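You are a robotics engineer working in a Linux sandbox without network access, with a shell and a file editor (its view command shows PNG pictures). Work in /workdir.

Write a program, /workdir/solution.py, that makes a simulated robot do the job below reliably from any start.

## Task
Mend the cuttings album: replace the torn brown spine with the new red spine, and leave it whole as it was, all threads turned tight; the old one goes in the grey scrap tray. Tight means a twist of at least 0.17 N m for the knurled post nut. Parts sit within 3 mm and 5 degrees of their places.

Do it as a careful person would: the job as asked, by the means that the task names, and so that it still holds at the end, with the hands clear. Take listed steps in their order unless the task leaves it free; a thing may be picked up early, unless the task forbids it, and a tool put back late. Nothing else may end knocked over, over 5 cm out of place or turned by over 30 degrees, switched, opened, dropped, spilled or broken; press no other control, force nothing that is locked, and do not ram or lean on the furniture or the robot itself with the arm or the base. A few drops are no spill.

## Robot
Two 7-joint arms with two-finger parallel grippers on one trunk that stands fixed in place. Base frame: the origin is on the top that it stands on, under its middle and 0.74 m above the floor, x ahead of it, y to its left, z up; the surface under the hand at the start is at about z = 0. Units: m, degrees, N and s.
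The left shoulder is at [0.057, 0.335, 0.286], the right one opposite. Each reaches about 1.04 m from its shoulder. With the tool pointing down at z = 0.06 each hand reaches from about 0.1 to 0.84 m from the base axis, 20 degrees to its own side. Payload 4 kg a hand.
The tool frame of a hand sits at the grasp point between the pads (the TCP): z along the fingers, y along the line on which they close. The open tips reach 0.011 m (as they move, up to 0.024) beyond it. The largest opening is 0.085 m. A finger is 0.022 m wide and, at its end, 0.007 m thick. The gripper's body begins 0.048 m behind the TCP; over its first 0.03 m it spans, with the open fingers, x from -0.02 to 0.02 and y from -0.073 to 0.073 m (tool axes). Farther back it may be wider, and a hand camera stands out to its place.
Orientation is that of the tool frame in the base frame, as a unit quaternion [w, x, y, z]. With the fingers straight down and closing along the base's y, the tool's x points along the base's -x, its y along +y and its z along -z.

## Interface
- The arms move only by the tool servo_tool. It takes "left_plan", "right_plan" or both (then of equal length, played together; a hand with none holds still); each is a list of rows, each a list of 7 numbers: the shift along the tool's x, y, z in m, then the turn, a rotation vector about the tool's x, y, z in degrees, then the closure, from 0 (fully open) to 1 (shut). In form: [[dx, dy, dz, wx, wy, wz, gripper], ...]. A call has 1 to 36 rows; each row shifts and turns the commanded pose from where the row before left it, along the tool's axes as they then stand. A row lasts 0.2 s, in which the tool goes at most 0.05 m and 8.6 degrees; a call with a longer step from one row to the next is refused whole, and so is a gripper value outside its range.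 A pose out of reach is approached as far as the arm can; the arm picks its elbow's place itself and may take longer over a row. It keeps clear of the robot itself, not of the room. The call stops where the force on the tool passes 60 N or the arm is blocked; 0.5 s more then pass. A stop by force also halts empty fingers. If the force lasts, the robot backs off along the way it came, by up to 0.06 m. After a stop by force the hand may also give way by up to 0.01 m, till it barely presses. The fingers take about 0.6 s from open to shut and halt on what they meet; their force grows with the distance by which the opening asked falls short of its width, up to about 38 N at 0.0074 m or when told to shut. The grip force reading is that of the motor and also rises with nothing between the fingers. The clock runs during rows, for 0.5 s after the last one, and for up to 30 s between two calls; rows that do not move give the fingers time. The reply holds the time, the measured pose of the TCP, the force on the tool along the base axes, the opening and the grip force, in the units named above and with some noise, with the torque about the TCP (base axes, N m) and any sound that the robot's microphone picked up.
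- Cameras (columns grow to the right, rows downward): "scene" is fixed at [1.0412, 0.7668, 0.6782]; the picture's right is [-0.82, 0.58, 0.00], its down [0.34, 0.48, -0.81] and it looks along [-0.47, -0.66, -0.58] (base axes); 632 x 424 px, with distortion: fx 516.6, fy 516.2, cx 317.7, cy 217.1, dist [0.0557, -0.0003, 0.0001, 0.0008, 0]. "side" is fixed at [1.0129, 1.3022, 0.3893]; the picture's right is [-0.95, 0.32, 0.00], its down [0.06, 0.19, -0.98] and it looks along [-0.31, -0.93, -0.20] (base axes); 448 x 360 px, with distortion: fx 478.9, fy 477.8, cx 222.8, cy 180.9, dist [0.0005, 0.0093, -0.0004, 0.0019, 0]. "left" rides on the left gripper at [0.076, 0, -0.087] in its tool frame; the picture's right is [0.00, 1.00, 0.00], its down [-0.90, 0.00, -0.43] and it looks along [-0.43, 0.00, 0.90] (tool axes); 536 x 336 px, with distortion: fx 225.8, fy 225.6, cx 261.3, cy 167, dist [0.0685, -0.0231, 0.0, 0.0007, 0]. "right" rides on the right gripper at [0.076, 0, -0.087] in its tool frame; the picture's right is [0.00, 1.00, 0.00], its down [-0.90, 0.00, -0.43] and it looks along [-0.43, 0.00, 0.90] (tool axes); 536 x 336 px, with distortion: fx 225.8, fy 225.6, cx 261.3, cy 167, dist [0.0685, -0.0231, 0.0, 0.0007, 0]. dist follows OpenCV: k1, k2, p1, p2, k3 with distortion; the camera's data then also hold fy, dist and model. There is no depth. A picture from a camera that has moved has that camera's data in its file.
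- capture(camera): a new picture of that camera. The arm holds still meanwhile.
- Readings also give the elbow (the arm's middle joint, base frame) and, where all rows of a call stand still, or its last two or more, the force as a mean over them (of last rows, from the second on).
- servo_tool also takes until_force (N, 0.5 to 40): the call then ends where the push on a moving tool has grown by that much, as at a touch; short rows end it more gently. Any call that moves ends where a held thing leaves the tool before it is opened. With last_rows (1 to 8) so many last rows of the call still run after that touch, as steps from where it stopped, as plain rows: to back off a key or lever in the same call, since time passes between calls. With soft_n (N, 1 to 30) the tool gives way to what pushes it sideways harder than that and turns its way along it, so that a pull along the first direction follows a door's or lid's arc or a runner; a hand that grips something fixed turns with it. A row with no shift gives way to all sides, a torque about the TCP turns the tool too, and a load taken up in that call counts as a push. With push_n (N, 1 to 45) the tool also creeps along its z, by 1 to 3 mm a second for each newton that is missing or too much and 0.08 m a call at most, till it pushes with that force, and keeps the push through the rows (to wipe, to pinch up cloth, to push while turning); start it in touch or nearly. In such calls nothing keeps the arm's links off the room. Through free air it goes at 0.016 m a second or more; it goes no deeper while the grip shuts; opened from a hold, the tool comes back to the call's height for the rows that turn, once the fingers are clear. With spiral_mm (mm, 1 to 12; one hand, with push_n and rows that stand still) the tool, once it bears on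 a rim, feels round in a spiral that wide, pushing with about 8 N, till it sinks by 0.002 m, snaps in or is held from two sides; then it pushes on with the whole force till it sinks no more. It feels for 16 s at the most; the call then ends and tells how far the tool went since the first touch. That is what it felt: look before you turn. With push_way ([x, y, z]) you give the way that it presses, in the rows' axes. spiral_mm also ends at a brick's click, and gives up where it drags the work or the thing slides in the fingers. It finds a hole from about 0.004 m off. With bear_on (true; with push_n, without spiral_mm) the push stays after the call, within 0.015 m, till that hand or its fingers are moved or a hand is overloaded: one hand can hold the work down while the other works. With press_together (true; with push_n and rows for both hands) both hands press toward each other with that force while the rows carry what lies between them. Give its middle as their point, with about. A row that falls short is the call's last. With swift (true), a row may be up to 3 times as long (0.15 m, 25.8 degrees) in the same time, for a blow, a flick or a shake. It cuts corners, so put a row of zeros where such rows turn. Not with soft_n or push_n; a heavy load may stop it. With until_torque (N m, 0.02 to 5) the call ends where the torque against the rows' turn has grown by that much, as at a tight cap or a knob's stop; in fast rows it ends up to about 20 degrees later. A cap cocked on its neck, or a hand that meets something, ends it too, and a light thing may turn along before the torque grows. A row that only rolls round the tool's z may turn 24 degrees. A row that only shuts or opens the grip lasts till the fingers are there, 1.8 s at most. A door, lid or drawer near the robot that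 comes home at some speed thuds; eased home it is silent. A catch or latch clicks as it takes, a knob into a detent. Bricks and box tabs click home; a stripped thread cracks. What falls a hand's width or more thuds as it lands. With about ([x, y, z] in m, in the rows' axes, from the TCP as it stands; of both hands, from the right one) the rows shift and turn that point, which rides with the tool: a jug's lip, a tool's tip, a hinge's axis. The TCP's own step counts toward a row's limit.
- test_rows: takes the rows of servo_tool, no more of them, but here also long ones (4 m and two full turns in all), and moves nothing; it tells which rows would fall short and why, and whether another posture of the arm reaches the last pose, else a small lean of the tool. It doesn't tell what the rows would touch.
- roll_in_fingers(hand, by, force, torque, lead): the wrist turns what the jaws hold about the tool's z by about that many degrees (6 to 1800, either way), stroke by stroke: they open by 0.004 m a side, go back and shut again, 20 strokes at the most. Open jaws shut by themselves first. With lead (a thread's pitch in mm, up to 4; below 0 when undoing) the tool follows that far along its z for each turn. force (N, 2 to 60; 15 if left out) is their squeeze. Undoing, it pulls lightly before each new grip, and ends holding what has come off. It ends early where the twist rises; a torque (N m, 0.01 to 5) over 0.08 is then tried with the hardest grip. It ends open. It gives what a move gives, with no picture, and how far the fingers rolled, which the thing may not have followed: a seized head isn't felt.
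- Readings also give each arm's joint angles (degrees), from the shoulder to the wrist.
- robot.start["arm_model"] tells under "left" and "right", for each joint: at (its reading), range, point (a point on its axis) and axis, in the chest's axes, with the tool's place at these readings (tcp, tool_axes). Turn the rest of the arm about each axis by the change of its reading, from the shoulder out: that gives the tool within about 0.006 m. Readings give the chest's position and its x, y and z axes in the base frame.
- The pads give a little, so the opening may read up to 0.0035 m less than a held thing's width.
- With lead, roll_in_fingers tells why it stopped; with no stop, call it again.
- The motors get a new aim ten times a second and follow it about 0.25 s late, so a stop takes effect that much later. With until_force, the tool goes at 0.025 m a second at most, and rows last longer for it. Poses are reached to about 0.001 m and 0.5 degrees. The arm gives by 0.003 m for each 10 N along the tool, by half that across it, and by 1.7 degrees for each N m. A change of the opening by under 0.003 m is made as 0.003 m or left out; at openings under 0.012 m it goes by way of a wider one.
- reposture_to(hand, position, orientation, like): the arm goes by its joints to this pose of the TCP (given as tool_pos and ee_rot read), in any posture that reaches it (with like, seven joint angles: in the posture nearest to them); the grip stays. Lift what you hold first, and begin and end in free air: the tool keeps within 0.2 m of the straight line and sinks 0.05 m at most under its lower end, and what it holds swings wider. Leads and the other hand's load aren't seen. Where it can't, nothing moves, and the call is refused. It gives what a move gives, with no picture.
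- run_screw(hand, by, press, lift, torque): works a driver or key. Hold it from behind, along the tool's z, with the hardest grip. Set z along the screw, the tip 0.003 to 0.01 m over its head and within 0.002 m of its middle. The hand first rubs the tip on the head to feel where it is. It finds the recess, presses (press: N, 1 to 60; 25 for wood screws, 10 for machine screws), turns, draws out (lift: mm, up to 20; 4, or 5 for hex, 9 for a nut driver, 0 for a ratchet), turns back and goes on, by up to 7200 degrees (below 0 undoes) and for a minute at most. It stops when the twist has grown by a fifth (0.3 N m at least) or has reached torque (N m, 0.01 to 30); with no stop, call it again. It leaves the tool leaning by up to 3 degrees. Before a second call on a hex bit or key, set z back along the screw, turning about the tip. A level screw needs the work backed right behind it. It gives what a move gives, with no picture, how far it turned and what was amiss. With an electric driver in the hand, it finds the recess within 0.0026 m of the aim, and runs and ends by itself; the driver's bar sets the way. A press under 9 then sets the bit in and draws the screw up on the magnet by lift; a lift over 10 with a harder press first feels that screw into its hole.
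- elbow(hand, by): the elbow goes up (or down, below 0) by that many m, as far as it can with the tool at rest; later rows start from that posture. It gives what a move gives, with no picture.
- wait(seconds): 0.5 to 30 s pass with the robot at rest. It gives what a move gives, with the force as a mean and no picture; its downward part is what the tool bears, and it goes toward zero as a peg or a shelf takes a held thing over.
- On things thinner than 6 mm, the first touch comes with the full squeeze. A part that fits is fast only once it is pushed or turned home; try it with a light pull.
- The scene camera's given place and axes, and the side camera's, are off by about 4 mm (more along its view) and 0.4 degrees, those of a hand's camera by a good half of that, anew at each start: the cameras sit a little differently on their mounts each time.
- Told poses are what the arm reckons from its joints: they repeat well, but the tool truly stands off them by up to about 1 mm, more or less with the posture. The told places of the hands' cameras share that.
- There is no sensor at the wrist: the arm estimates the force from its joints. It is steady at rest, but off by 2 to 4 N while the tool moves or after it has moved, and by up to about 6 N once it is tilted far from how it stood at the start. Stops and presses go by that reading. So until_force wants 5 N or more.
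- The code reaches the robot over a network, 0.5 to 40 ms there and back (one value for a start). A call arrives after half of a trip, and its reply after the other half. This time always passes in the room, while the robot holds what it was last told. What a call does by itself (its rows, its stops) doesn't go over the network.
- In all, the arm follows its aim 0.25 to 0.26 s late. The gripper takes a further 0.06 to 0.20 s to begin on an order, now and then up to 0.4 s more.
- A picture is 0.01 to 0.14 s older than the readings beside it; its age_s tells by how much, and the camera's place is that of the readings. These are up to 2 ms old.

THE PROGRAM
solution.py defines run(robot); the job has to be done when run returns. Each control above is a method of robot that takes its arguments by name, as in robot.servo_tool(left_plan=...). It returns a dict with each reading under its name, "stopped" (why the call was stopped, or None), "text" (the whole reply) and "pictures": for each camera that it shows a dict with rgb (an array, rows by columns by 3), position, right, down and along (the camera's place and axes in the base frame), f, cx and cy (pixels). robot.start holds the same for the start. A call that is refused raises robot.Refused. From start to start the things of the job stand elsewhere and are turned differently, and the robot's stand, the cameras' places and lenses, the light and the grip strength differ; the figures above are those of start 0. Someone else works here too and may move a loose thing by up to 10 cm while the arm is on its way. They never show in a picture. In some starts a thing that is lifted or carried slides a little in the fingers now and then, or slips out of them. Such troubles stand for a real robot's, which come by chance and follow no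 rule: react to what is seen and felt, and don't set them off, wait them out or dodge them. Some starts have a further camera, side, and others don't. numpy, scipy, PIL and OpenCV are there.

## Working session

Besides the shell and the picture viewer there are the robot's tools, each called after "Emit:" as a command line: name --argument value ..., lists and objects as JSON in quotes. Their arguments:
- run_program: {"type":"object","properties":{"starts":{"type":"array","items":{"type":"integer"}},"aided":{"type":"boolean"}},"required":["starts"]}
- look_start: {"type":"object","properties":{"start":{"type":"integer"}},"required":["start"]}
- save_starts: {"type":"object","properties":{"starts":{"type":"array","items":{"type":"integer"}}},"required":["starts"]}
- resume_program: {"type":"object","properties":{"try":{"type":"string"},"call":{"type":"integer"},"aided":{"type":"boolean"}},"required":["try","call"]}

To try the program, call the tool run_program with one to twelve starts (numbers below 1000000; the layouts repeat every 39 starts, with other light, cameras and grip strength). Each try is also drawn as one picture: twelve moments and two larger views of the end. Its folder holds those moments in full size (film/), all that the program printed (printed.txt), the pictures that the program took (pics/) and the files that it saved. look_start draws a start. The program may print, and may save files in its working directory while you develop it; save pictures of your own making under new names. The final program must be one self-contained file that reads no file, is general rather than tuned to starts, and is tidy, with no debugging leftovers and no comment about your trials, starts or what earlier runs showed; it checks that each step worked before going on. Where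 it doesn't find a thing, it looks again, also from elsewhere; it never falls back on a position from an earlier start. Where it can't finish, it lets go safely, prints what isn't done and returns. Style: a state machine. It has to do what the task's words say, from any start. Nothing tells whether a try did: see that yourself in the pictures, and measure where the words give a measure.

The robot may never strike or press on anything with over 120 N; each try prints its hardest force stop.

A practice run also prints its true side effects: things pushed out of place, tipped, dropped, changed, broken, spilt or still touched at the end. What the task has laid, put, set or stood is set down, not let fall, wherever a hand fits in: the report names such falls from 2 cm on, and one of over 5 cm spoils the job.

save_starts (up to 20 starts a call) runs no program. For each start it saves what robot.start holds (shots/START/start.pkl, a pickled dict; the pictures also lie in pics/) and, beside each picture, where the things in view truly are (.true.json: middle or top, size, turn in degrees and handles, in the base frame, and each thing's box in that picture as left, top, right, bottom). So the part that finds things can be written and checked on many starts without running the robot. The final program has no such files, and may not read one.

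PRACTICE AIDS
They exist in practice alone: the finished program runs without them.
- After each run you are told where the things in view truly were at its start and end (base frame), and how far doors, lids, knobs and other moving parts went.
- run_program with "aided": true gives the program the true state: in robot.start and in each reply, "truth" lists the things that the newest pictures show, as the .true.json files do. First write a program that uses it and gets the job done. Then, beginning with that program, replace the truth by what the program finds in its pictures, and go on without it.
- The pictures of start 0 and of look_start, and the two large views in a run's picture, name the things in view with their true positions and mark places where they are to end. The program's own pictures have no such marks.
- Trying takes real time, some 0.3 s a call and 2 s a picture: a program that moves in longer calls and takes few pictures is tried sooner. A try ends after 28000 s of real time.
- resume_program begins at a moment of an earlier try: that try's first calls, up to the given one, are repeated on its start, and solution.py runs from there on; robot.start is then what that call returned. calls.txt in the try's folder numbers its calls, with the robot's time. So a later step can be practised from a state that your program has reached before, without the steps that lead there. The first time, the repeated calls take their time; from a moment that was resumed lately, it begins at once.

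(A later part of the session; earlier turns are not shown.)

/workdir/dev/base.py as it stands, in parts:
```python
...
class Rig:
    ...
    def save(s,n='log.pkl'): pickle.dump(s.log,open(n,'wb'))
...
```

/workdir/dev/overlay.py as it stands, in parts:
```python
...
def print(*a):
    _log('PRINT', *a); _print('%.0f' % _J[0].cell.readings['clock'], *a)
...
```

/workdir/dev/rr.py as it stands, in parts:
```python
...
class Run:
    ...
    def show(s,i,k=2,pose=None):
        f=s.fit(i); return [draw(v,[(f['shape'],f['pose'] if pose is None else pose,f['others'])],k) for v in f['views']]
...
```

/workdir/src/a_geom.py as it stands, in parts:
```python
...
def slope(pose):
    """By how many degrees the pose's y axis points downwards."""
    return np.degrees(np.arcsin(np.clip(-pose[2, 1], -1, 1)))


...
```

Emit:
run_program --starts '[3001,3002,3004,3005,3008,3014,3022,3025,3026,3028,3033,3035]'

```text
start 3001: the program ran to its end; ended at 1479 s after 728 calls; force stops 0; side effects: none; picture: runs/056_start3001/film.png
truly, at the start (base frame, m): green album block middle [0.604, 0.004, 0.03], turned 85.0 degrees; new red spine middle [0.524, 0.293, 0.026], turned 103.0 degrees; packing strip middle [0.669, -0.001, 0.043], turned 85.0 degrees; brass clamp bar middle [0.669, -0.001, 0.05], turned 85.0 degrees; knurled post nut middle [0.663, -0.076, 0.059], turned 85.0 degrees; knurled post nut middle [0.676, 0.073, 0.059], turned 85.0 degrees; torn brown spine middle [0.671, -0.001, 0.023], turned 85.0 degrees; grey scrap tray top [0.555, -0.315, 0.004], turned 113.0 degrees; grey scrap tray middle [0.555, -0.315, 0.015], turned 113.0 degrees; album leaflet middle [0.233, -0.02, 0.133], turned 81.0 degrees; spine rest middle [0.522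, 0.293, 0.018], turned 103.0 degrees; small yellow t-shirt middle [0.302, -0.503, 0.043], its own corners (two of the hem, then the upper outer ends) [[0.365, -0.515, 0.007], [0.286, -0.527, 0.007], [0.279, -0.435, 0.026], [0.357, -0.56, 0.006]], the middle of its top edge [0.211, -0.449, 0.006], 15% lying open; small linen hamper middle [0.305, -0.502, 0.045], turned 90.0 degrees
truly, at the end (base frame, m): green album block middle [0.604, 0.004, 0.03], turned 85.0 degrees; new red spine middle [0.672, -0.002, 0.023], turned 85.0 degrees; packing strip middle [0.67, -0.002, 0.043], turned 85.0 degrees; brass clamp bar middle [0.67, -0.003, 0.05], turned 85.0 degrees; knurled post nut middle [0.663, -0.077, 0.059], turned -51.0 degrees; knurled post nut middle [0.677, 0.073, 0.059], turned -33.0 degrees; torn brown spine middle [0.562, -0.317, 0.008], turned 113.0 degrees; grey scrap tray top [0.555, -0.315, 0.004], turned 113.0 degrees; red patch lead middle [0.394, 0.5, 0.003]; red patch plug middle [0.281, 0.483, 0.007], turned 90.0 degrees; red patch plug middle [0.281, 0.517, 0.007], turned 90.0 degrees; white patch plug middle [0.281, 0.544, 0.007], turned 90.0 degrees; white patch lead middle [0.394, 0.56, 0.003]; white patch plug middle [0.281, 0.578, 0.007], turned 90.0 degrees; small yellow t-shirt middle [0.302, -0.503, 0.043], its own corners (two of the hem, then the upper outer ends) [[0.365, -0.515, 0.007], [0.286, -0.527, 0.007], [0.279, -0.435, 0.026], [0.357, -0.56, 0.006]], the middle of its top edge [0.211, -0.449, 0.006], 15% lying open; album leaflet middle [0.233, -0.02, 0.133], turned 81.0 degrees
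589 Trouble while taking the packing strip off: the packing strip slipped out of the fingers.
653 Trouble while putting the brown spine in the tray: the brown spine slipped out of the fingers.
863 Trouble while putting the clamp bar back: the clamp bar slipped out of the fingers.
960 Trouble while putting the clamp bar back: the clamp bar slipped out of the fingers.
1479 The album is mended.

start 3002: the program ran to its end; ended at 1515 s after 689 calls; force stops 0; side effects: none; picture: runs/056_start3002/film.png
truly, at the start (base frame, m): green album block middle [0.561, -0.046, 0.03], turned 105.0 degrees; new red spine middle [0.508, 0.256, 0.026], turned 101.0 degrees; packing strip middle [0.625, -0.028, 0.043], turned 105.0 degrees; brass clamp bar middle [0.624, -0.028, 0.05], turned 105.0 degrees; knurled post nut middle [0.644, -0.101, 0.059], turned 105.0 degrees; knurled post nut middle [0.605, 0.044, 0.059], turned 105.0 degrees; torn brown spine middle [0.626, -0.028, 0.023], turned 105.0 degrees; grey scrap tray top [0.487, -0.348, 0.004], turned 94.0 degrees; grey scrap tray middle [0.487, -0.348, 0.015], turned 94.0 degrees; spine rest middle [0.506, 0.256, 0.018], turned 101.0 degrees; small yellow t-shirt middle [0.302, -0.553, 0.043], its own corners (two of the hem, then the upper outer ends) [[0.365, -0.565, 0.007], [0.286, -0.577, 0.007], [0.279, -0.485, 0.026], [0.357, -0.61, 0.006]], the middle of its top edge [0.211, -0.499, 0.006], 15% lying open; album leaflet middle [0.239, -0.045, 0.133], turned 73.0 degrees; small linen hamper middle [0.305, -0.552, 0.045], turned 90.0 degrees
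truly, at the end (base frame, m): green album block middle [0.56, -0.045, 0.03], turned 105.0 degrees; new red spine middle [0.626, -0.028, 0.023], turned 105.0 degrees; packing strip middle [0.624, -0.027, 0.043], turned 105.0 degrees; brass clamp bar middle [0.624, -0.027, 0.05], turned 105.0 degrees; knurled post nut middle [0.644, -0.1, 0.059], turned -32.0 degrees; knurled post nut middle [0.604, 0.045, 0.059], turned -13.0 degrees; torn brown spine middle [0.484, -0.354, 0.008], turned 96.0 degrees; grey scrap tray top [0.484, -0.348, 0.004], turned 95.0 degrees; white patch lead middle [0.394, 0.51, 0.003]; white patch plug middle [0.281, 0.494, 0.007], turned 90.0 degrees; white patch plug middle [0.281, 0.528, 0.007], turned 90.0 degrees; red patch plug middle [0.281, 0.467, 0.007], turned 90.0 degrees; red patch lead middle [0.394, 0.45, 0.003]; red patch plug middle [0.281, 0.433, 0.007], turned 90.0 degrees; album leaflet middle [0.239, -0.045, 0.133], turned 73.0 degrees; grey scrap tray middle [0.484, -0.348, 0.015], turned 95.0 degrees
656 Trouble while putting the brown spine in the tray: the brown spine slipped out of the fingers.
794 Trouble while fitting the red spine: the red spine slipped out of the fingers.
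1515 The album is mended.

start 3004: the program ran to its end; ended at 1482 s after 704 calls; force stops 0; side effects: none; picture: runs/056_start3004/film.png
truly, at the start (base frame, m): green album block middle [0.544, 0.01, 0.03], turned 127.0 degrees; new red spine middle [0.516, 0.344, 0.026], turned 105.0 degrees; packing strip middle [0.597, 0.05, 0.043], turned 127.0 degrees; brass clamp bar middle [0.597, 0.05, 0.05], turned 127.0 degrees; knurled post nut middle [0.642, -0.01, 0.059], turned 127.0 degrees; knurled post nut middle [0.552, 0.11, 0.059], turned 127.0 degrees; torn brown spine middle [0.598, 0.051, 0.023], turned 127.0 degrees; grey scrap tray top [0.501, -0.318, 0.004], turned 81.0 degrees; album leaflet middle [0.215, 0.032, 0.133], turned 87.0 degrees; spine rest middle [0.514, 0.343, 0.018], turned 105.0 degrees; grey scrap tray middle [0.501, -0.318, 0.015], turned 81.0 degrees; small yellow t-shirt middle [0.302, -0.503, 0.043], its own corners (two of the hem, then the upper outer ends) [[0.364, -0.515, 0.007], [0.285, -0.528, 0.007], [0.278, -0.435, 0.026], [0.357, -0.56, 0.006]], the middle of its top edge [0.211, -0.449, 0.006], 15% lying open; small linen hamper middle [0.305, -0.502, 0.045], turned 90.0 degrees; red patch lead middle [0.394, 0.499, 0.003]
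truly, at the end (base frame, m): green album block middle [0.544, 0.01, 0.03], turned 127.0 degrees; new red spine middle [0.599, 0.05, 0.023], turned 127.0 degrees; packing strip middle [0.597, 0.049, 0.043], turned 127.0 degrees; brass clamp bar middle [0.596, 0.049, 0.05], turned 126.0 degrees; knurled post nut middle [0.641, -0.011, 0.059], turned -1.0 degrees; knurled post nut middle [0.552, 0.109, 0.059], turned 6.0 degrees; torn brown spine middle [0.507, -0.32, 0.008], turned 81.0 degrees; grey scrap tray top [0.501, -0.318, 0.004], turned 81.0 degrees; red patch lead middle [0.394, 0.499, 0.003]; red patch plug middle [0.281, 0.517, 0.007], turned 90.0 degrees; red patch plug middle [0.281, 0.483, 0.007], turned 90.0 degrees; white patch plug middle [0.281, 0.544, 0.007], turned 90.0 degrees; white patch lead middle [0.394, 0.56, 0.003]; white patch plug middle [0.281, 0.578, 0.007], turned 90.0 degrees; small yellow t-shirt middle [0.302, -0.503, 0.043], its own corners (two of the hem, then the upper outer ends) [[0.364, -0.515, 0.007], [0.285, -0.528, 0.007], [0.278, -0.435, 0.026], [0.357, -0.56, 0.006]], the middle of its top edge [0.211, -0.449, 0.006], 15% lying open; small linen hamper middle [0.305, -0.502, 0.045], turned 90.0 degrees
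truly, parts that move: blue mailer right front ear turns from 90 (shut) to 0 (open) degrees: -0 at the start, -0 to -0 on the way, -0 at the end
293 Trouble while taking the post nuts off: the post nut slipped out of the fingers.
571 Trouble while taking the post nuts off: the post nut slipped out of the fingers.
614 Trouble while taking the clamp bar off: the clamp bar slipped out of the fingers.
675 Trouble while taking the clamp bar off: the clamp bar slipped out of the fingers.
907 Trouble while putting the packing strip back: the packing strip slipped out of the fingers.
990 Trouble while turning the post nuts tight: the post nut slipped out of the fingers.
1482 The album is mended.

start 3005: the program ran to its end; ended at 1940 s after 1059 calls; force stops 0; side effects: none; picture: runs/056_start3005/film.png
truly, at the start (base frame, m): green album block middle [0.527, 0.115, 0.03], turned 56.0 degrees; new red spine middle [0.594, 0.467, 0.004], turned -89.0 degrees; packing strip middle [0.581, 0.078, 0.043], turned 56.0 degrees; brass clamp bar middle [0.581, 0.078, 0.05], turned 56.0 degrees; knurled post nut middle [0.539, 0.016, 0.059], turned 56.0 degrees; knurled post nut middle [0.624, 0.14, 0.059], turned 56.0 degrees; torn brown spine middle [0.583, 0.077, 0.023], turned 56.0 degrees; grey scrap tray top [0.506, -0.212, 0.004], turned 82.0 degrees; grey scrap tray middle [0.506, -0.212, 0.015], turned 82.0 degrees; small yellow t-shirt middle [0.302, -0.403, 0.043], its own corners (two of the hem, then the upper outer ends) [[0.364, -0.415, 0.007], [0.285, -0.428, 0.007], [0.278, -0.335, 0.026], [0.357, -0.46, 0.006]], the middle of its top edge [0.211, -0.349, 0.006], 15% lying open; small linen hamper middle [0.305, -0.402,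 0.045], turned 90.0 degrees; album leaflet middle [0.242, 0.228, 0.133], turned 84.0 degrees; spine rest middle [0.461, 0.407, 0.018], turned 78.0 degrees
truly, at the end (base frame, m): green album block middle [0.527, 0.115, 0.03], turned 56.0 degrees; new red spine middle [0.583, 0.077, 0.023], turned 56.0 degrees; packing strip middle [0.581, 0.078, 0.043], turned 56.0 degrees; brass clamp bar middle [0.582, 0.078, 0.05], turned 56.0 degrees; knurled post nut middle [0.54, 0.016, 0.059], turned -62.0 degrees; knurled post nut middle [0.624, 0.14, 0.059], turned -49.0 degrees; torn brown spine middle [0.512, -0.213, 0.008], turned 83.0 degrees; grey scrap tray top [0.506, -0.212, 0.004], turned 82.0 degrees; small yellow t-shirt middle [0.302, -0.403, 0.043], its own corners (two of the hem, then the upper outer ends) [[0.364, -0.415, 0.007], [0.285, -0.428, 0.007], [0.278, -0.335, 0.026], [0.357, -0.46, 0.006]], the middle of its top edge [0.211, -0.349, 0.006], 15% lying open; small linen hamper middle [0.305, -0.402, 0.045], turned 90.0 degrees; red patch plug middle [0.281, 0.583, 0.007], turned 90.0 degrees; red patch lead middle [0.394, 0.599, 0.003]; spine rest middle [0.461, 0.407, 0.018], turned 78.0 degrees; red patch plug middle [0.281, 0.617, 0.007], turned 90.0 degrees; white patch plug middle [0.281, 0.644, 0.007], turned 90.0 degrees; white patch lead middle [0.394, 0.66, 0.003]
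295 Trouble while taking the post nuts off: the post nut slipped out of the fingers.
565 Trouble while taking the post nuts off: the post nut slipped out of the fingers.
672 Trouble while taking the packing strip off: the packing strip slipped out of the fingers.
885 Trouble while taking the packing strip off: the packing strip slipped out of the fingers.
1097 Trouble while putting the brown spine in the tray: the brown spine slipped out of the fingers.
1237 Trouble while fitting the red spine: the red spine slipped out of the fingers.
1309 Trouble while fitting the red spine: the red spine slipped out of the fingers.
1940 The album is mended.

start 3008: the program ran to its end; ended at 1696 s after 883 calls; force stops 0; side effects: none; picture: runs/056_start3008/film.png
truly, at the start (base frame, m): green album block middle [0.468, 0.178, 0.03], turned 74.0 degrees; new red spine middle [0.54, 0.517, 0.024], turned 92.0 degrees; packing strip middle [0.532, 0.159, 0.043], turned 74.0 degrees; brass clamp bar middle [0.532, 0.159, 0.05], turned 74.0 degrees; knurled post nut middle [0.511, 0.087, 0.059], turned 74.0 degrees; knurled post nut middle [0.553, 0.231, 0.059], turned 74.0 degrees; torn brown spine middle [0.533, 0.159, 0.023], turned 74.0 degrees; grey scrap tray top [0.535, -0.128, 0.004], turned 97.0 degrees; album leaflet middle [0.218, 0.045, 0.133], turned 90.0 degrees; grey scrap tray middle [0.535, -0.128, 0.015], turned 97.0 degrees; spine rest middle [0.505, 0.5, 0.018], turned 76.0 degrees; small yellow t-shirt middle [0.302, -0.353, 0.043], its own corners (two of the hem, then the upper outer ends) [[0.364, -0.365, 0.007], [0.285, -0.378, 0.007], [0.278, -0.285, 0.026], [0.357, -0.41, 0.006]], the middle of its top edge [0.211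, -0.299, 0.006], 15% lying open; small linen hamper middle [0.305, -0.352, 0.045], turned 90.0 degrees
truly, at the end (base frame, m): green album block middle [0.468, 0.179, 0.03], turned 73.0 degrees; new red spine middle [0.533, 0.159, 0.023], turned 73.0 degrees; packing strip middle [0.531, 0.16, 0.043], turned 73.0 degrees; brass clamp bar middle [0.531, 0.16, 0.05], turned 74.0 degrees; knurled post nut middle [0.51, 0.088, 0.059], turned -47.0 degrees; knurled post nut middle [0.552, 0.232, 0.059], turned -39.0 degrees; torn brown spine middle [0.534, -0.129, 0.021], turned 97.0 degrees; grey scrap tray top [0.535, -0.128, 0.004], turned 97.0 degrees; small yellow t-shirt middle [0.302, -0.353, 0.043], its own corners (two of the hem, then the upper outer ends) [[0.364, -0.365, 0.007], [0.285, -0.378, 0.007], [0.278, -0.285, 0.026], [0.357, -0.41, 0.006]], the middle of its top edge [0.211, -0.299, 0.006], 15% lying open; small linen hamper middle [0.305, -0.352, 0.045], turned 90.0 degrees; spine rest middle [0.505, 0.5, 0.018], turned 76.0 degrees; red patch plug middle [0.281, 0.633, 0.007], turned 90.0 degrees; red patch lead middle [0.394, 0.649, 0.003]; red patch plug middle [0.281, 0.667, 0.007], turned 90.0 degrees; white patch plug middle [0.281, 0.694, 0.007], turned 90.0 degrees; white patch lead middle [0.394, 0.71, 0.003]
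truly, parts that move: blue mailer right front ear turns from 90 (shut) to 0 (open) degrees: -0 at the start, -0 to -0 on the way, -0 at the end; blue mailer front wall turns from 90 (shut) to 0 (open) degrees: 0 at the start, 0 to 0 on the way, 0 at the end; blue mailer left front ear turns from 90 (shut) to 0 (open) degrees: -0 at the start, -0 to -0 on the way, -0 at the end
288 Trouble while taking the post nuts off: the post nut slipped out of the fingers.
666 Trouble while putting the brown spine in the tray: the brown spine slipped out of the fingers.
856 Trouble while fitting the red spine: the red spine slipped out of the fingers.
1098 Trouble while turning the post nuts tight: the post nut slipped out of the fingers.
1402 Trouble while turning the post nuts tight: the post nut slipped out of the fingers.
1696 The album is mended.

start 3014: the program ran to its end; ended at 1608 s after 819 calls; force stops 0; side effects: none; picture: runs/056_start3014/film.png
truly, at the start (base frame, m): green album block middle [0.62, 0.037, 0.03], turned 97.0 degrees; new red spine middle [0.57, 0.321, 0.004], turned -72.0 degrees; packing strip middle [0.686, 0.045, 0.043], turned 97.0 degrees; brass clamp bar middle [0.686, 0.045, 0.05], turned 97.0 degrees; knurled post nut middle [0.695, -0.029, 0.059], turned 97.0 degrees; knurled post nut middle [0.676, 0.12, 0.059], turned 97.0 degrees; torn brown spine middle [0.687, 0.045, 0.023], turned 97.0 degrees; grey scrap tray top [0.541, -0.278, 0.004], turned 73.0 degrees; grey scrap tray middle [0.541, -0.278, 0.015], turned 73.0 degrees; spine rest middle [0.471, 0.311, 0.018], turned 89.0 degrees; album leaflet middle [0.204, -0.016, 0.133], turned 79.0 degrees; small yellow t-shirt middle [0.302, -0.503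, 0.043], its own corners (two of the hem, then the upper outer ends) [[0.365, -0.515, 0.007], [0.286, -0.527, 0.007], [0.279, -0.435, 0.026], [0.357, -0.56, 0.006]], the middle of its top edge [0.211, -0.449, 0.006], 15% lying open; small linen hamper middle [0.305, -0.502, 0.045], turned 90.0 degrees
truly, at the end (base frame, m): green album block middle [0.62, 0.038, 0.03], turned 97.0 degrees; new red spine middle [0.688, 0.046, 0.023], turned 97.0 degrees; packing strip middle [0.685, 0.046, 0.043], turned 97.0 degrees; brass clamp bar middle [0.686, 0.046, 0.05], turned 97.0 degrees; knurled post nut middle [0.695, -0.028, 0.059], turned -20.0 degrees; knurled post nut middle [0.676, 0.121, 0.059], turned -36.0 degrees; torn brown spine middle [0.551, -0.282, 0.008], turned 73.0 degrees; grey scrap tray top [0.541, -0.278, 0.004], turned 73.0 degrees; red patch lead middle [0.394, 0.5, 0.003]; red patch plug middle [0.281, 0.517, 0.007], turned 90.0 degrees; red patch plug middle [0.281, 0.483, 0.007], turned 90.0 degrees; white patch plug middle [0.281, 0.544, 0.007], turned 90.0 degrees; white patch lead middle [0.394, 0.56, 0.003]; white patch plug middle [0.281, 0.578, 0.007], turned 90.0 degrees; small yellow t-shirt middle [0.302, -0.503, 0.043], its own corners (two of the hem, then the upper outer ends) [[0.365, -0.515, 0.007], [0.286, -0.527, 0.007], [0.279, -0.435, 0.026], [0.357, -0.56, 0.006]], the middle of its top edge [0.211, -0.449, 0.006], 15% lying open; album leaflet middle [0.204, -0.016, 0.133], turned 79.0 degrees
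576 Trouble while taking the clamp bar off: the clamp bar slipped out of the fingers.
831 Trouble while fitting the red spine: the red spine slipped out of the fingers.
1235 Trouble while turning the post nuts tight: the post nut slipped out of the fingers.
1307 Trouble while turning the post nuts tight: the post nut slipped out of the fingers.
1608 The album is mended.

start 3022: the program ran to its end; ended at 1613 s after 824 calls; force stops 0; side effects: none; picture: runs/056_start3022/film.png
truly, at the start (base frame, m): green album block middle [0.427, 0.178, 0.03], turned 79.0 degrees; new red spine middle [0.42, 0.493, 0.026], turned 91.0 degrees; packing strip middle [0.491, 0.165, 0.043], turned 79.0 degrees; brass clamp bar middle [0.491, 0.165, 0.05], turned 79.0 degrees; knurled post nut middle [0.478, 0.092, 0.059], turned 79.0 degrees; knurled post nut middle [0.505, 0.239, 0.059], turned 79.0 degrees; torn brown spine middle [0.493, 0.165, 0.023], turned 79.0 degrees; grey scrap tray top [0.507, -0.151, 0.004], turned 85.0 degrees; album leaflet middle [0.187, 0.032, 0.133], turned 85.0 degrees; spine rest middle [0.418, 0.493, 0.018], turned 91.0 degrees; grey scrap tray middle [0.507, -0.151, 0.015], turned 85.0 degrees; small yellow t-shirt middle [0.252, -0.353, 0.043], its own corners (two of the hem, then the upper outer ends) [[0.314, -0.365, 0.007], [0.235, -0.378, 0.007], [0.228, -0.285, 0.026], [0.307, -0.41, 0.006]], the middle of its top edge [0.161, -0.299, 0.006], 15% lying open; small linen hamper middle [0.255, -0.352, 0.045], turned 90.0 degrees
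truly, at the end (base frame, m): green album block middle [0.425, 0.176, 0.03], turned 79.0 degrees; new red spine middle [0.492, 0.163, 0.023], turned 79.0 degrees; packing strip middle [0.49, 0.164, 0.043], turned 79.0 degrees; brass clamp bar middle [0.49, 0.164, 0.05], turned 79.0 degrees; knurled post nut middle [0.476, 0.09, 0.059], turned -43.0 degrees; knurled post nut middle [0.505, 0.237, 0.059], turned -55.0 degrees; torn brown spine middle [0.517, -0.153, 0.008], turned 85.0 degrees; grey scrap tray top [0.507, -0.151, 0.004], turned 85.0 degrees; small yellow t-shirt middle [0.252, -0.353, 0.043], its own corners (two of the hem, then the upper outer ends) [[0.314, -0.365, 0.007], [0.235, -0.378, 0.007], [0.228, -0.285, 0.026], [0.307, -0.41, 0.006]], the middle of its top edge [0.161, -0.299, 0.006], 15% lying open; small linen hamper middle [0.255, -0.352, 0.045], turned 90.0 degrees; spine rest middle [0.418, 0.493, 0.018], turned 91.0 degrees; red patch lead middle [0.344, 0.649, 0.003]; red patch plug middle [0.231, 0.633, 0.007], turned 90.0 degrees; red patch plug middle [0.231, 0.667, 0.007], turned 90.0 degrees; white patch lead middle [0.344, 0.71, 0.003]; white patch plug middle [0.231, 0.694, 0.007], turned 90.0 degrees
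truly, parts that move: blue mailer right front ear turns from 90 (shut) to 0 (open) degrees: -0 at the start, -0 to -0 on the way, -0 at the end; blue mailer left front ear turns from 90 (shut) to 0 (open) degrees: -0 at the start, -0 to -0 on the way, -0 at the end; blue mailer front wall turns from 90 (shut) to 0 (open) degrees: 0 at the start, 0 to 0 on the way, 0 at the end
548 Trouble while taking the clamp bar off: the clamp bar slipped out of the fingers.
718 Trouble while fitting the red spine: the red spine slipped out of the fingers.
928 Trouble while putting the clamp bar back: the clamp bar slipped out of the fingers.
1010 Trouble while turning the post nuts tight: the post nut slipped out of the fingers.
1280 Trouble while turning the post nuts tight: the post nut slipped out of the fingers.
1323 Trouble while turning the post nuts tight: the post nut slipped out of the fingers.
1613 The album is mended.

start 3025: the program ran to its end; ended at 1648 s after 863 calls; force stops 0; side effects: none; picture: runs/056_start3025/film.png
truly, at the start (base frame, m): green album block middle [0.316, 0.125, 0.03], turned -166.0 degrees; new red spine middle [-0.046, 0.223, 0.023], turned -172.0 degrees; packing strip middle [0.3, 0.189, 0.043], turned -166.0 degrees; brass clamp bar middle [0.3, 0.189, 0.05], turned -166.0 degrees; knurled post nut middle [0.372, 0.208, 0.059], turned -166.0 degrees; knurled post nut middle [0.227, 0.171, 0.059], turned -166.0 degrees; torn brown spine middle [0.299, 0.191, 0.023], turned -166.0 degrees; grey scrap tray top [0.676, 0.177, 0.004], turned -179.0 degrees; album leaflet middle [0.406, -0.171, 0.133], turned -165.0 degrees
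truly, at the end (base frame, m): green album block middle [0.316, 0.126, 0.03], turned -166.0 degrees; new red spine middle [0.298, 0.192, 0.023], turned -165.0 degrees; packing strip middle [0.299, 0.19, 0.043], turned -166.0 degrees; brass clamp bar middle [0.299, 0.19, 0.05], turned -166.0 degrees; knurled post nut middle [0.372, 0.209, 0.059], turned 67.0 degrees; knurled post nut middle [0.227, 0.171, 0.059], turned 60.0 degrees; torn brown spine middle [0.678, 0.184, 0.008], turned -179.0 degrees; grey scrap tray top [0.676, 0.177, 0.004], turned -179.0 degrees; album leaflet middle [0.406, -0.171, 0.133], turned -165.0 degrees
527 Trouble while taking the post nuts off: the post nut slipped out of the fingers.
598 Trouble while taking the clamp bar off: the clamp bar slipped out of the fingers.
656 Trouble while taking the clamp bar off: the clamp bar slipped out of the fingers.
703 Trouble while taking the clamp bar off: the clamp bar has to be laid flat first.
1040 Trouble while turning the post nuts tight: the post nut slipped out of the fingers.
1352 Trouble while turning the post nuts tight: the post nut slipped out of the fingers.
1648 The album is mended.

start 3026: the program ran to its end; ended at 1447 s after 672 calls; force stops 0; side effects: none; picture: runs/056_start3026/film.png
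truly, at the start (base frame, m): green album block middle [0.621, -0.099, 0.03], turned 83.0 degrees; new red spine middle [0.479, 0.249, 0.007], turned 104.0 degrees; packing strip middle [0.687, -0.106, 0.043], turned 83.0 degrees; brass clamp bar middle [0.687, -0.106, 0.05], turned 83.0 degrees; knurled post nut middle [0.678, -0.181, 0.059], turned 83.0 degrees; knurled post nut middle [0.695, -0.032, 0.059], turned 83.0 degrees; torn brown spine middle [0.688, -0.106, 0.023], turned 83.0 degrees; grey scrap tray top [0.508, -0.429, 0.004], turned 80.0 degrees; album leaflet middle [0.26, -0.01, 0.133], turned 71.0 degrees; spine rest middle [0.52, 0.238, 0.018], turned 104.0 degrees; grey scrap tray middle [0.508, -0.429, 0.015], turned 80.0 degrees; small yellow t-shirt middle [0.302, -0.603, 0.043], its own corners (two of the hem, then the upper outer ends) [[0.365, -0.615, 0.007], [0.286, -0.627, 0.007], [0.279, -0.535, 0.026], [0.357, -0.66, 0.006]], the middle of its top edge [0.211, -0.549, 0.006], 15% lying open; small linen hamper middle [0.305, -0.602, 0.045], turned 90.0 degrees; red patch lead middle [0.394, 0.4, 0.003]
truly, at the end (base frame, m): green album block middle [0.622, -0.099, 0.03], turned 83.0 degrees; new red spine middle [0.689, -0.107, 0.023], turned 83.0 degrees; packing strip middle [0.687, -0.107, 0.043], turned 83.0 degrees; brass clamp bar middle [0.688, -0.107, 0.05], turned 83.0 degrees; knurled post nut middle [0.678, -0.181, 0.059], turned -40.0 degrees; knurled post nut middle [0.696, -0.032, 0.059], turned -51.0 degrees; torn brown spine middle [0.514, -0.431, 0.008], turned 80.0 degrees; grey scrap tray top [0.508, -0.429, 0.004], turned 80.0 degrees; white patch lead middle [0.394, 0.46, 0.003]; white patch plug middle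 [0.281, 0.478, 0.007], turned 90.0 degrees; white patch plug middle [0.281, 0.444, 0.007], turned 90.0 degrees; red patch plug middle [0.281, 0.417, 0.007], turned 90.0 degrees; red patch lead middle [0.394, 0.4, 0.003]; red patch plug middle [0.281, 0.383, 0.007], turned 90.0 degrees; album leaflet middle [0.26, -0.01, 0.133], turned 71.0 degrees; grey scrap tray middle [0.508, -0.429, 0.015], turned 80.0 degrees
880 Trouble while putting the clamp bar back: the clamp bar slipped out of the fingers.
1194 Trouble while turning the post nuts tight: the post nut slipped out of the fingers.
1447 The album is mended.

start 3028: the program ran to its end; ended at 1493 s after 705 calls; force stops 0; side effects: none; picture: runs/056_start3028/film.png
truly, at the start (base frame, m): green album block middle [0.317, 0.139, 0.03], turned 164.0 degrees; new red spine middle [0.009, 0.143, 0.026], turned 160.0 degrees; packing strip middle [0.335, 0.203, 0.043], turned 164.0 degrees; brass clamp bar middle [0.335, 0.203, 0.05], turned 164.0 degrees; knurled post nut middle [0.407, 0.182, 0.059], turned 164.0 degrees; knurled post nut middle [0.263, 0.223, 0.059], turned 164.0 degrees; torn brown spine middle [0.336, 0.204, 0.023], turned 164.0 degrees; grey scrap tray top [0.69, 0.194, 0.004], turned 165.0 degrees; album leaflet middle [0.427, -0.173, 0.133], turned 168.0 degrees
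truly, at the end (base frame, m): green album block middle [0.318, 0.14, 0.03], turned 164.0 degrees; new red spine middle [0.336, 0.205, 0.023], turned 164.0 degrees; packing strip middle [0.336, 0.203, 0.043], turned 164.0 degrees; brass clamp bar middle [0.336, 0.204, 0.05], turned 164.0 degrees; knurled post nut middle [0.408, 0.182, 0.059], turned 56.0 degrees; knurled post nut middle [0.264, 0.224, 0.059], turned 43.0 degrees; torn brown spine middle [0.692, 0.2, 0.008], turned 165.0 degrees; grey scrap tray top [0.69, 0.194, 0.004], turned 165.0 degrees; album leaflet middle [0.427, -0.173, 0.133], turned 168.0 degrees
truly, parts that move: blue mailer right front ear turns from 90 (shut) to 0 (open) degrees: -0 at the start, -0 to -0 on the way, -0 at the end; blue mailer left front ear turns from 90 (shut) to 0 (open) degrees: -0 at the start, -0 to -0 on the way, -0 at the end; blue mailer front wall turns from 90 (shut) to 0 (open) degrees: 0 at the start, 0 to 0 on the way, 0 at the end
311 Trouble while taking the post nuts off: the post nut slipped out of the fingers.
592 Trouble while taking the post nuts off: the post nut slipped out of the fingers.
664 Trouble while taking the clamp bar off: the clamp bar slipped out of the fingers.
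796 Trouble while putting the brown spine in the tray: the brown spine slipped out of the fingers.
1493 The album is mended.

start 3033: the program ran to its end; ended at 1545 s after 750 calls; force stops 0; side effects: none; picture: runs/056_start3033/film.png
truly, at the start (base frame, m): green album block middle [0.594, -0.071, 0.03], turned 105.0 degrees; new red spine middle [0.566, 0.226, 0.023], turned 48.0 degrees; packing strip middle [0.658, -0.054, 0.043], turned 105.0 degrees; brass clamp bar middle [0.658, -0.054, 0.05], turned 105.0 degrees; knurled post nut middle [0.678, -0.126, 0.059], turned 105.0 degrees; knurled post nut middle [0.638, 0.019, 0.059], turned 105.0 degrees; torn brown spine middle [0.66, -0.053, 0.023], turned 105.0 degrees; grey scrap tray top [0.516, -0.383, 0.004], turned 93.0 degrees; spine rest middle [0.516, 0.223, 0.018], turned 67.0 degrees; album leaflet middle [0.259, -0.019, 0.133], turned 72.0 degrees; grey scrap tray middle [0.516, -0.383, 0.015], turned 93.0 degrees; red patch lead middle [0.394, 0.4, 0.003]; red patch plug middle [0.281, 0.383, 0.007], turned 90.0 degrees; red patch plug middle [0.281, 0.417, 0.007], turned 90.0 degrees
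truly, at the end (base frame, m): green album block middle [0.595, -0.07, 0.03], turned 105.0 degrees; new red spine middle [0.661, -0.053, 0.023], turned 105.0 degrees; packing strip middle [0.659, -0.054, 0.043], turned 105.0 degrees; brass clamp bar middle [0.659, -0.053, 0.05], turned 105.0 degrees; knurled post nut middle [0.678, -0.126, 0.059], turned -32.0 degrees; knurled post nut middle [0.64, 0.019, 0.059], turned -13.0 degrees; torn brown spine middle [0.519, -0.387, 0.008], turned 94.0 degrees; grey scrap tray top [0.516, -0.383, 0.004], turned 93.0 degrees; white patch lead middle [0.394, 0.46, 0.003]; red patch plug middle [0.281, 0.417, 0.007], turned 90.0 degrees; red patch lead middle [0.394, 0.4, 0.003]; red patch plug middle [0.281, 0.383, 0.007], turned 90.0 degrees; album leaflet middle [0.259, -0.019, 0.133], turned 72.0 degrees; grey scrap tray middle [0.516, -0.383, 0.015], turned 93.0 degrees; small yellow t-shirt middle [0.302, -0.603, 0.043], its own corners (two of the hem, then the upper outer ends) [[0.365, -0.615, 0.007], [0.286, -0.627, 0.007], [0.279, -0.535, 0.026], [0.357, -0.66, 0.006]], the middle of its top edge [0.211, -0.549, 0.006], 15% lying open; small linen hamper middle [0.305, -0.602, 0.045], turned 90.0 degrees
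538 Trouble while taking the post nuts off: the post nut slipped out of the fingers.
581 Trouble while taking the clamp bar off: the clamp bar slipped out of the fingers.
689 Trouble while taking the packing strip off: the packing strip slipped out of the fingers.
790 Trouble while putting the brown spine in the tray: the brown spine slipped out of the fingers.
1286 Trouble while turning the post nuts tight: the post nut slipped out of the fingers.
1545 The album is mended.

start 3035: the program ran to its end; ended at 1678 s after 853 calls; force stops 0; side effects: none; picture: runs/056_start3035/film.png
truly, at the start (base frame, m): green album block middle [0.613, 0.039, 0.03], turned 91.0 degrees; new red spine middle [0.506, 0.313, 0.026], turned 97.0 degrees; packing strip middle [0.679, 0.04, 0.043], turned 91.0 degrees; brass clamp bar middle [0.679, 0.04, 0.05], turned 91.0 degrees; knurled post nut middle [0.68, -0.035, 0.059], turned 91.0 degrees; knurled post nut middle [0.678, 0.115, 0.059], turned 91.0 degrees; torn brown spine middle [0.681, 0.04, 0.023], turned 91.0 degrees; grey scrap tray top [0.496, -0.304, 0.004], turned 91.0 degrees; grey scrap tray middle [0.496, -0.304, 0.015], turned 91.0 degrees; spine rest middle [0.504, 0.313, 0.018], turned 97.0 degrees; album leaflet middle [0.193, -0.033, 0.133], turned 100.0 degrees; small yellow t-shirt middle [0.302, -0.503, 0.043], its own corners (two of the hem, then the upper outer ends) [[0.365, -0.515, 0.007], [0.286, -0.527, 0.007], [0.279, -0.435, 0.026], [0.357, -0.56, 0.006]], the middle of its top edge [0.211, -0.449, 0.006], 15% lying open; small linen hamper middle [0.305, -0.502, 0.045], turned 90.0 degrees
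truly, at the end (base frame, m): green album block middle [0.613, 0.04, 0.03], turned 90.0 degrees; new red spine middle [0.682, 0.04, 0.023], turned 90.0 degrees; packing strip middle [0.68, 0.039, 0.043], turned 90.0 degrees; brass clamp bar middle [0.679, 0.039, 0.05], turned 90.0 degrees; knurled post nut middle [0.68, -0.035, 0.059], turned -49.0 degrees; knurled post nut middle [0.679, 0.115, 0.059], turned -11.0 degrees; torn brown spine middle [0.495, -0.309, 0.021], turned 92.0 degrees; grey scrap tray top [0.496, -0.304, 0.004], turned 91.0 degrees; red patch lead middle [0.394, 0.5, 0.003]; red patch plug middle [0.281, 0.483, 0.007], turned 90.0 degrees; red patch plug middle [0.281, 0.517, 0.007], turned 90.0 degrees; white patch plug middle [0.281, 0.544, 0.007], turned 90.0 degrees; white patch lead middle [0.394, 0.56, 0.003]; white patch plug middle [0.281, 0.578, 0.007], turned 90.0 degrees; small yellow t-shirt middle [0.302, -0.503, 0.043], its own corners (two of the hem, then the upper outer ends) [[0.365, -0.515, 0.007], [0.286, -0.527, 0.007], [0.279, -0.435, 0.026], [0.357, -0.56, 0.006]], the middle of its top edge [0.211, -0.449, 0.006], 15% lying open; album leaflet middle [0.193, -0.033, 0.133], turned 100.0 degrees
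289 Trouble while taking the post nuts off: the post nut slipped out of the fingers.
607 Trouble while taking the clamp bar off: the clamp bar slipped out of the fingers.
660 Trouble while taking the clamp bar off: the clamp bar slipped out of the fingers.
789 Trouble while putting the brown spine in the tray: the brown spine slipped out of the fingers.
914 Trouble while fitting the red spine: the red spine slipped out of the fingers.
1106 Trouble while putting the clamp bar back: the clamp bar slipped out of the fingers.
1232 Trouble while turning the post nuts tight: the post nut slipped out of the fingers.
1678 The album is mended.
```

```bash
cd /workdir; for d in runs/056*; do echo $(basename $d) drops $(grep -a -c DROP $d/log.txt) slips $(grep -a -c 'held thing left' $d/log.txt) idF $(grep -a -c 'identify .* False' $d/log.txt) lowF $(grep -a -c 'lowered False' $d/log.txt) tight $(grep -a -c 'rose to the torque' $d/log.txt) snd $(grep -a -c SOUND $d/log.txt); done; grep -a -v '   fit' runs/056_start3005/log.txt | awk '$1>665 && $1<1050' | cut -c1-130 | head -50
```

```text
056_start3001 drops 4 slips 0 idF 0 lowF 0 tight 2 snd 0
056_start3002 drops 2 slips 0 idF 0 lowF 0 tight 2 snd 0
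056_start3004 drops 6 slips 0 idF 0 lowF 0 tight 2 snd 0
056_start3005 drops 6 slips 0 idF 7 lowF 0 tight 2 snd 0
056_start3008 drops 5 slips 0 idF 1 lowF 0 tight 2 snd 0
056_start3014 drops 4 slips 0 idF 0 lowF 1 tight 2 snd 0
056_start3022 drops 6 slips 0 idF 0 lowF 0 tight 2 snd 0
056_start3025 drops 4 slips 0 idF 0 lowF 0 tight 2 snd 0
056_start3026 drops 1 slips 1 idF 0 lowF 0 tight 2 snd 0
056_start3028 drops 4 slips 0 idF 0 lowF 0 tight 2 snd 0
056_start3033 drops 5 slips 0 idF 0 lowF 0 tight 2 snd 0
056_start3035 drops 5 slips 2 idF 0 lowF 0 tight 2 snd 0
 669.2 #277   held packing strip True -0.0 -0.1 -19.4 y0.2 p-0.0 r-0.0 w26.0
 670.7 #278   DROP packing strip in album frame -0.1 61.8 77.3 y0.0 p0.1 r0.0
 672.5 #280 PRINT Trouble while taking the packing strip off: the packing strip slipped out of the fingers.
 672.5 #280 RECOVER
 672.5 #280   release packing strip lost
 684.8 #292   identify album True loose 580.6 79.0 0.0 y56.0 p0.0 r0.0 cpu6
 695.3 #302   identify packing strip False lost 529.7 113.3 77.2 y56.0 p-0.4 r-0.2 cpu12
 731.0 #329   identify packing strip False lost 529.7 113.3 77.2 y56.0 p-0.4 r-0.2 cpu20
 749.0 #338   identify packing strip True loose 574.2 87.5 48.3 y56.5 p-1.2 r-13.9 cpu25
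 765.1 #348   identify packing strip True loose 525.8 179.2 46.5 y78.4 p-0.2 r87.8 cpu33
 765.1 #348 LIFT_STRIP
 765.1 #348   plan packing strip left (0, 0, 0, 0)
 785.2 #361   identify packing strip True loose 568.3 86.3 53.9 y55.9 p-0.5 r-52.3 cpu35
 796.3 #370   identify packing strip False loose 568.3 86.3 53.9 y55.9 p-0.5 r-52.3 cpu41
 830.4 #395   identify packing strip False loose 568.3 86.3 53.9 y55.9 p-0.5 r-52.3 cpu48
 849.6 #405   identify packing strip True loose 574.0 86.9 48.7 y56.6 p-1.4 r-12.3 cpu54
 867.5 #415   identify packing strip True loose 525.3 179.2 49.8 y78.1 p-3.1 r79.0 cpu60
 867.5 #415   plan packing strip left (0, 0, 0, 0)
 884.3 #425   around packing strip 0.8 -0.1 -2.0 y-0.1 p0.2 r0.3
 885.2 #426 PRINT Trouble while taking the packing strip off: the packing strip slipped out of the fingers.
 885.2 #426 RECOVER
 885.2 #426   release packing strip lost
 897.4 #438   identify album True loose 580.7 78.9 0.0 y56.0 p0.0 r0.0 cpu60
 908.7 #448   identify packing strip True loose 568.4 86.9 53.4 y56.0 p-0.3 r-52.0 cpu62
 919.5 #457   identify packing strip False loose 568.4 86.9 53.4 y56.0 p-0.3 r-52.0 cpu67
 952.3 #482   identify packing strip False loose 568.4 86.9 53.4 y56.0 p-0.3 r-52.0 cpu74
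 970.3 #491   identify packing strip True loose 573.8 87.3 48.4 y56.6 p-1.5 r-15.8 cpu79
 985.7 #501   identify packing strip False loose 573.8 87.3 48.4 y56.6 p-1.5 r-15.8 cpu84
1008.7 #515   identify packing strip True loose 569.2 85.6 54.5 y55.7 p0.3 r-31.6 cpu84
1022.1 #526   identify packing strip True loose 569.6 86.6 53.8 y55.8 p0.0 r-51.2 cpu86
1022.1 #526 LIFT_STRIP
1022.1 #526   plan packing strip right (180, 6, 0, 0)
1039.8 #538   around packing strip -0.0 0.0 0.8 y0.2 p0.3 r0.3
1045.7 #542   held packing strip True -0.6 0.0 -20.8 y179.8 p5.5 r-0.2 w26.0
1049.8 #548   held packing strip True -0.7 0.0 -20.6 y179.7 p5.3 r-0.3 w26.0
```

```bash
cd /workdir && cat > tmp/t7.py <<'E'
exec(open('/workdir/dev/rr.py').read())
R=Run('056_start3005')
rows=[]
for c in (302,348,526):
    ids=[i for i,(k,cc,f) in enumerate(R.rec) if k=='fit' and cc==c and f['shape']=='STRIP']
    ids.sort(key=lambda i:-R.rec[i][2]['score'])
    print(c,len(ids),[(i,round(R.rec[i][2]['score'],2),round(float(slope(R.rec[i][2]['pose'])))) for i in ids[:5]])
    ims=R.show(ids[0],1); rows.append(np.hstack([np.array(im) for im in ims]))
Image.fromarray(np.vstack(rows).astype(np.uint8)).save('tmp/o.png')
E
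python tmp/t7.py
```

```text
302 36 [(131, np.float64(0.62), -82), (130, np.float64(0.55), 0), (132, np.float64(0.54), 81), (135, np.float64(0.51), 79), (134, np.float64(0.5), -80)]
348 36 [(243, np.float64(0.7), -88), (247, np.float64(0.7), 90), (246, np.float64(0.7), -89), (244, np.float64(0.7), 90), (232, np.float64(0.65), 88)]
526 10 [(608, np.float64(0.98), 51), (599, np.float64(0.35), 9), (600, np.float64(0.26), -3), (602, np.float64(0.23), 0), (601, np.float64(0.18), 0)]
```

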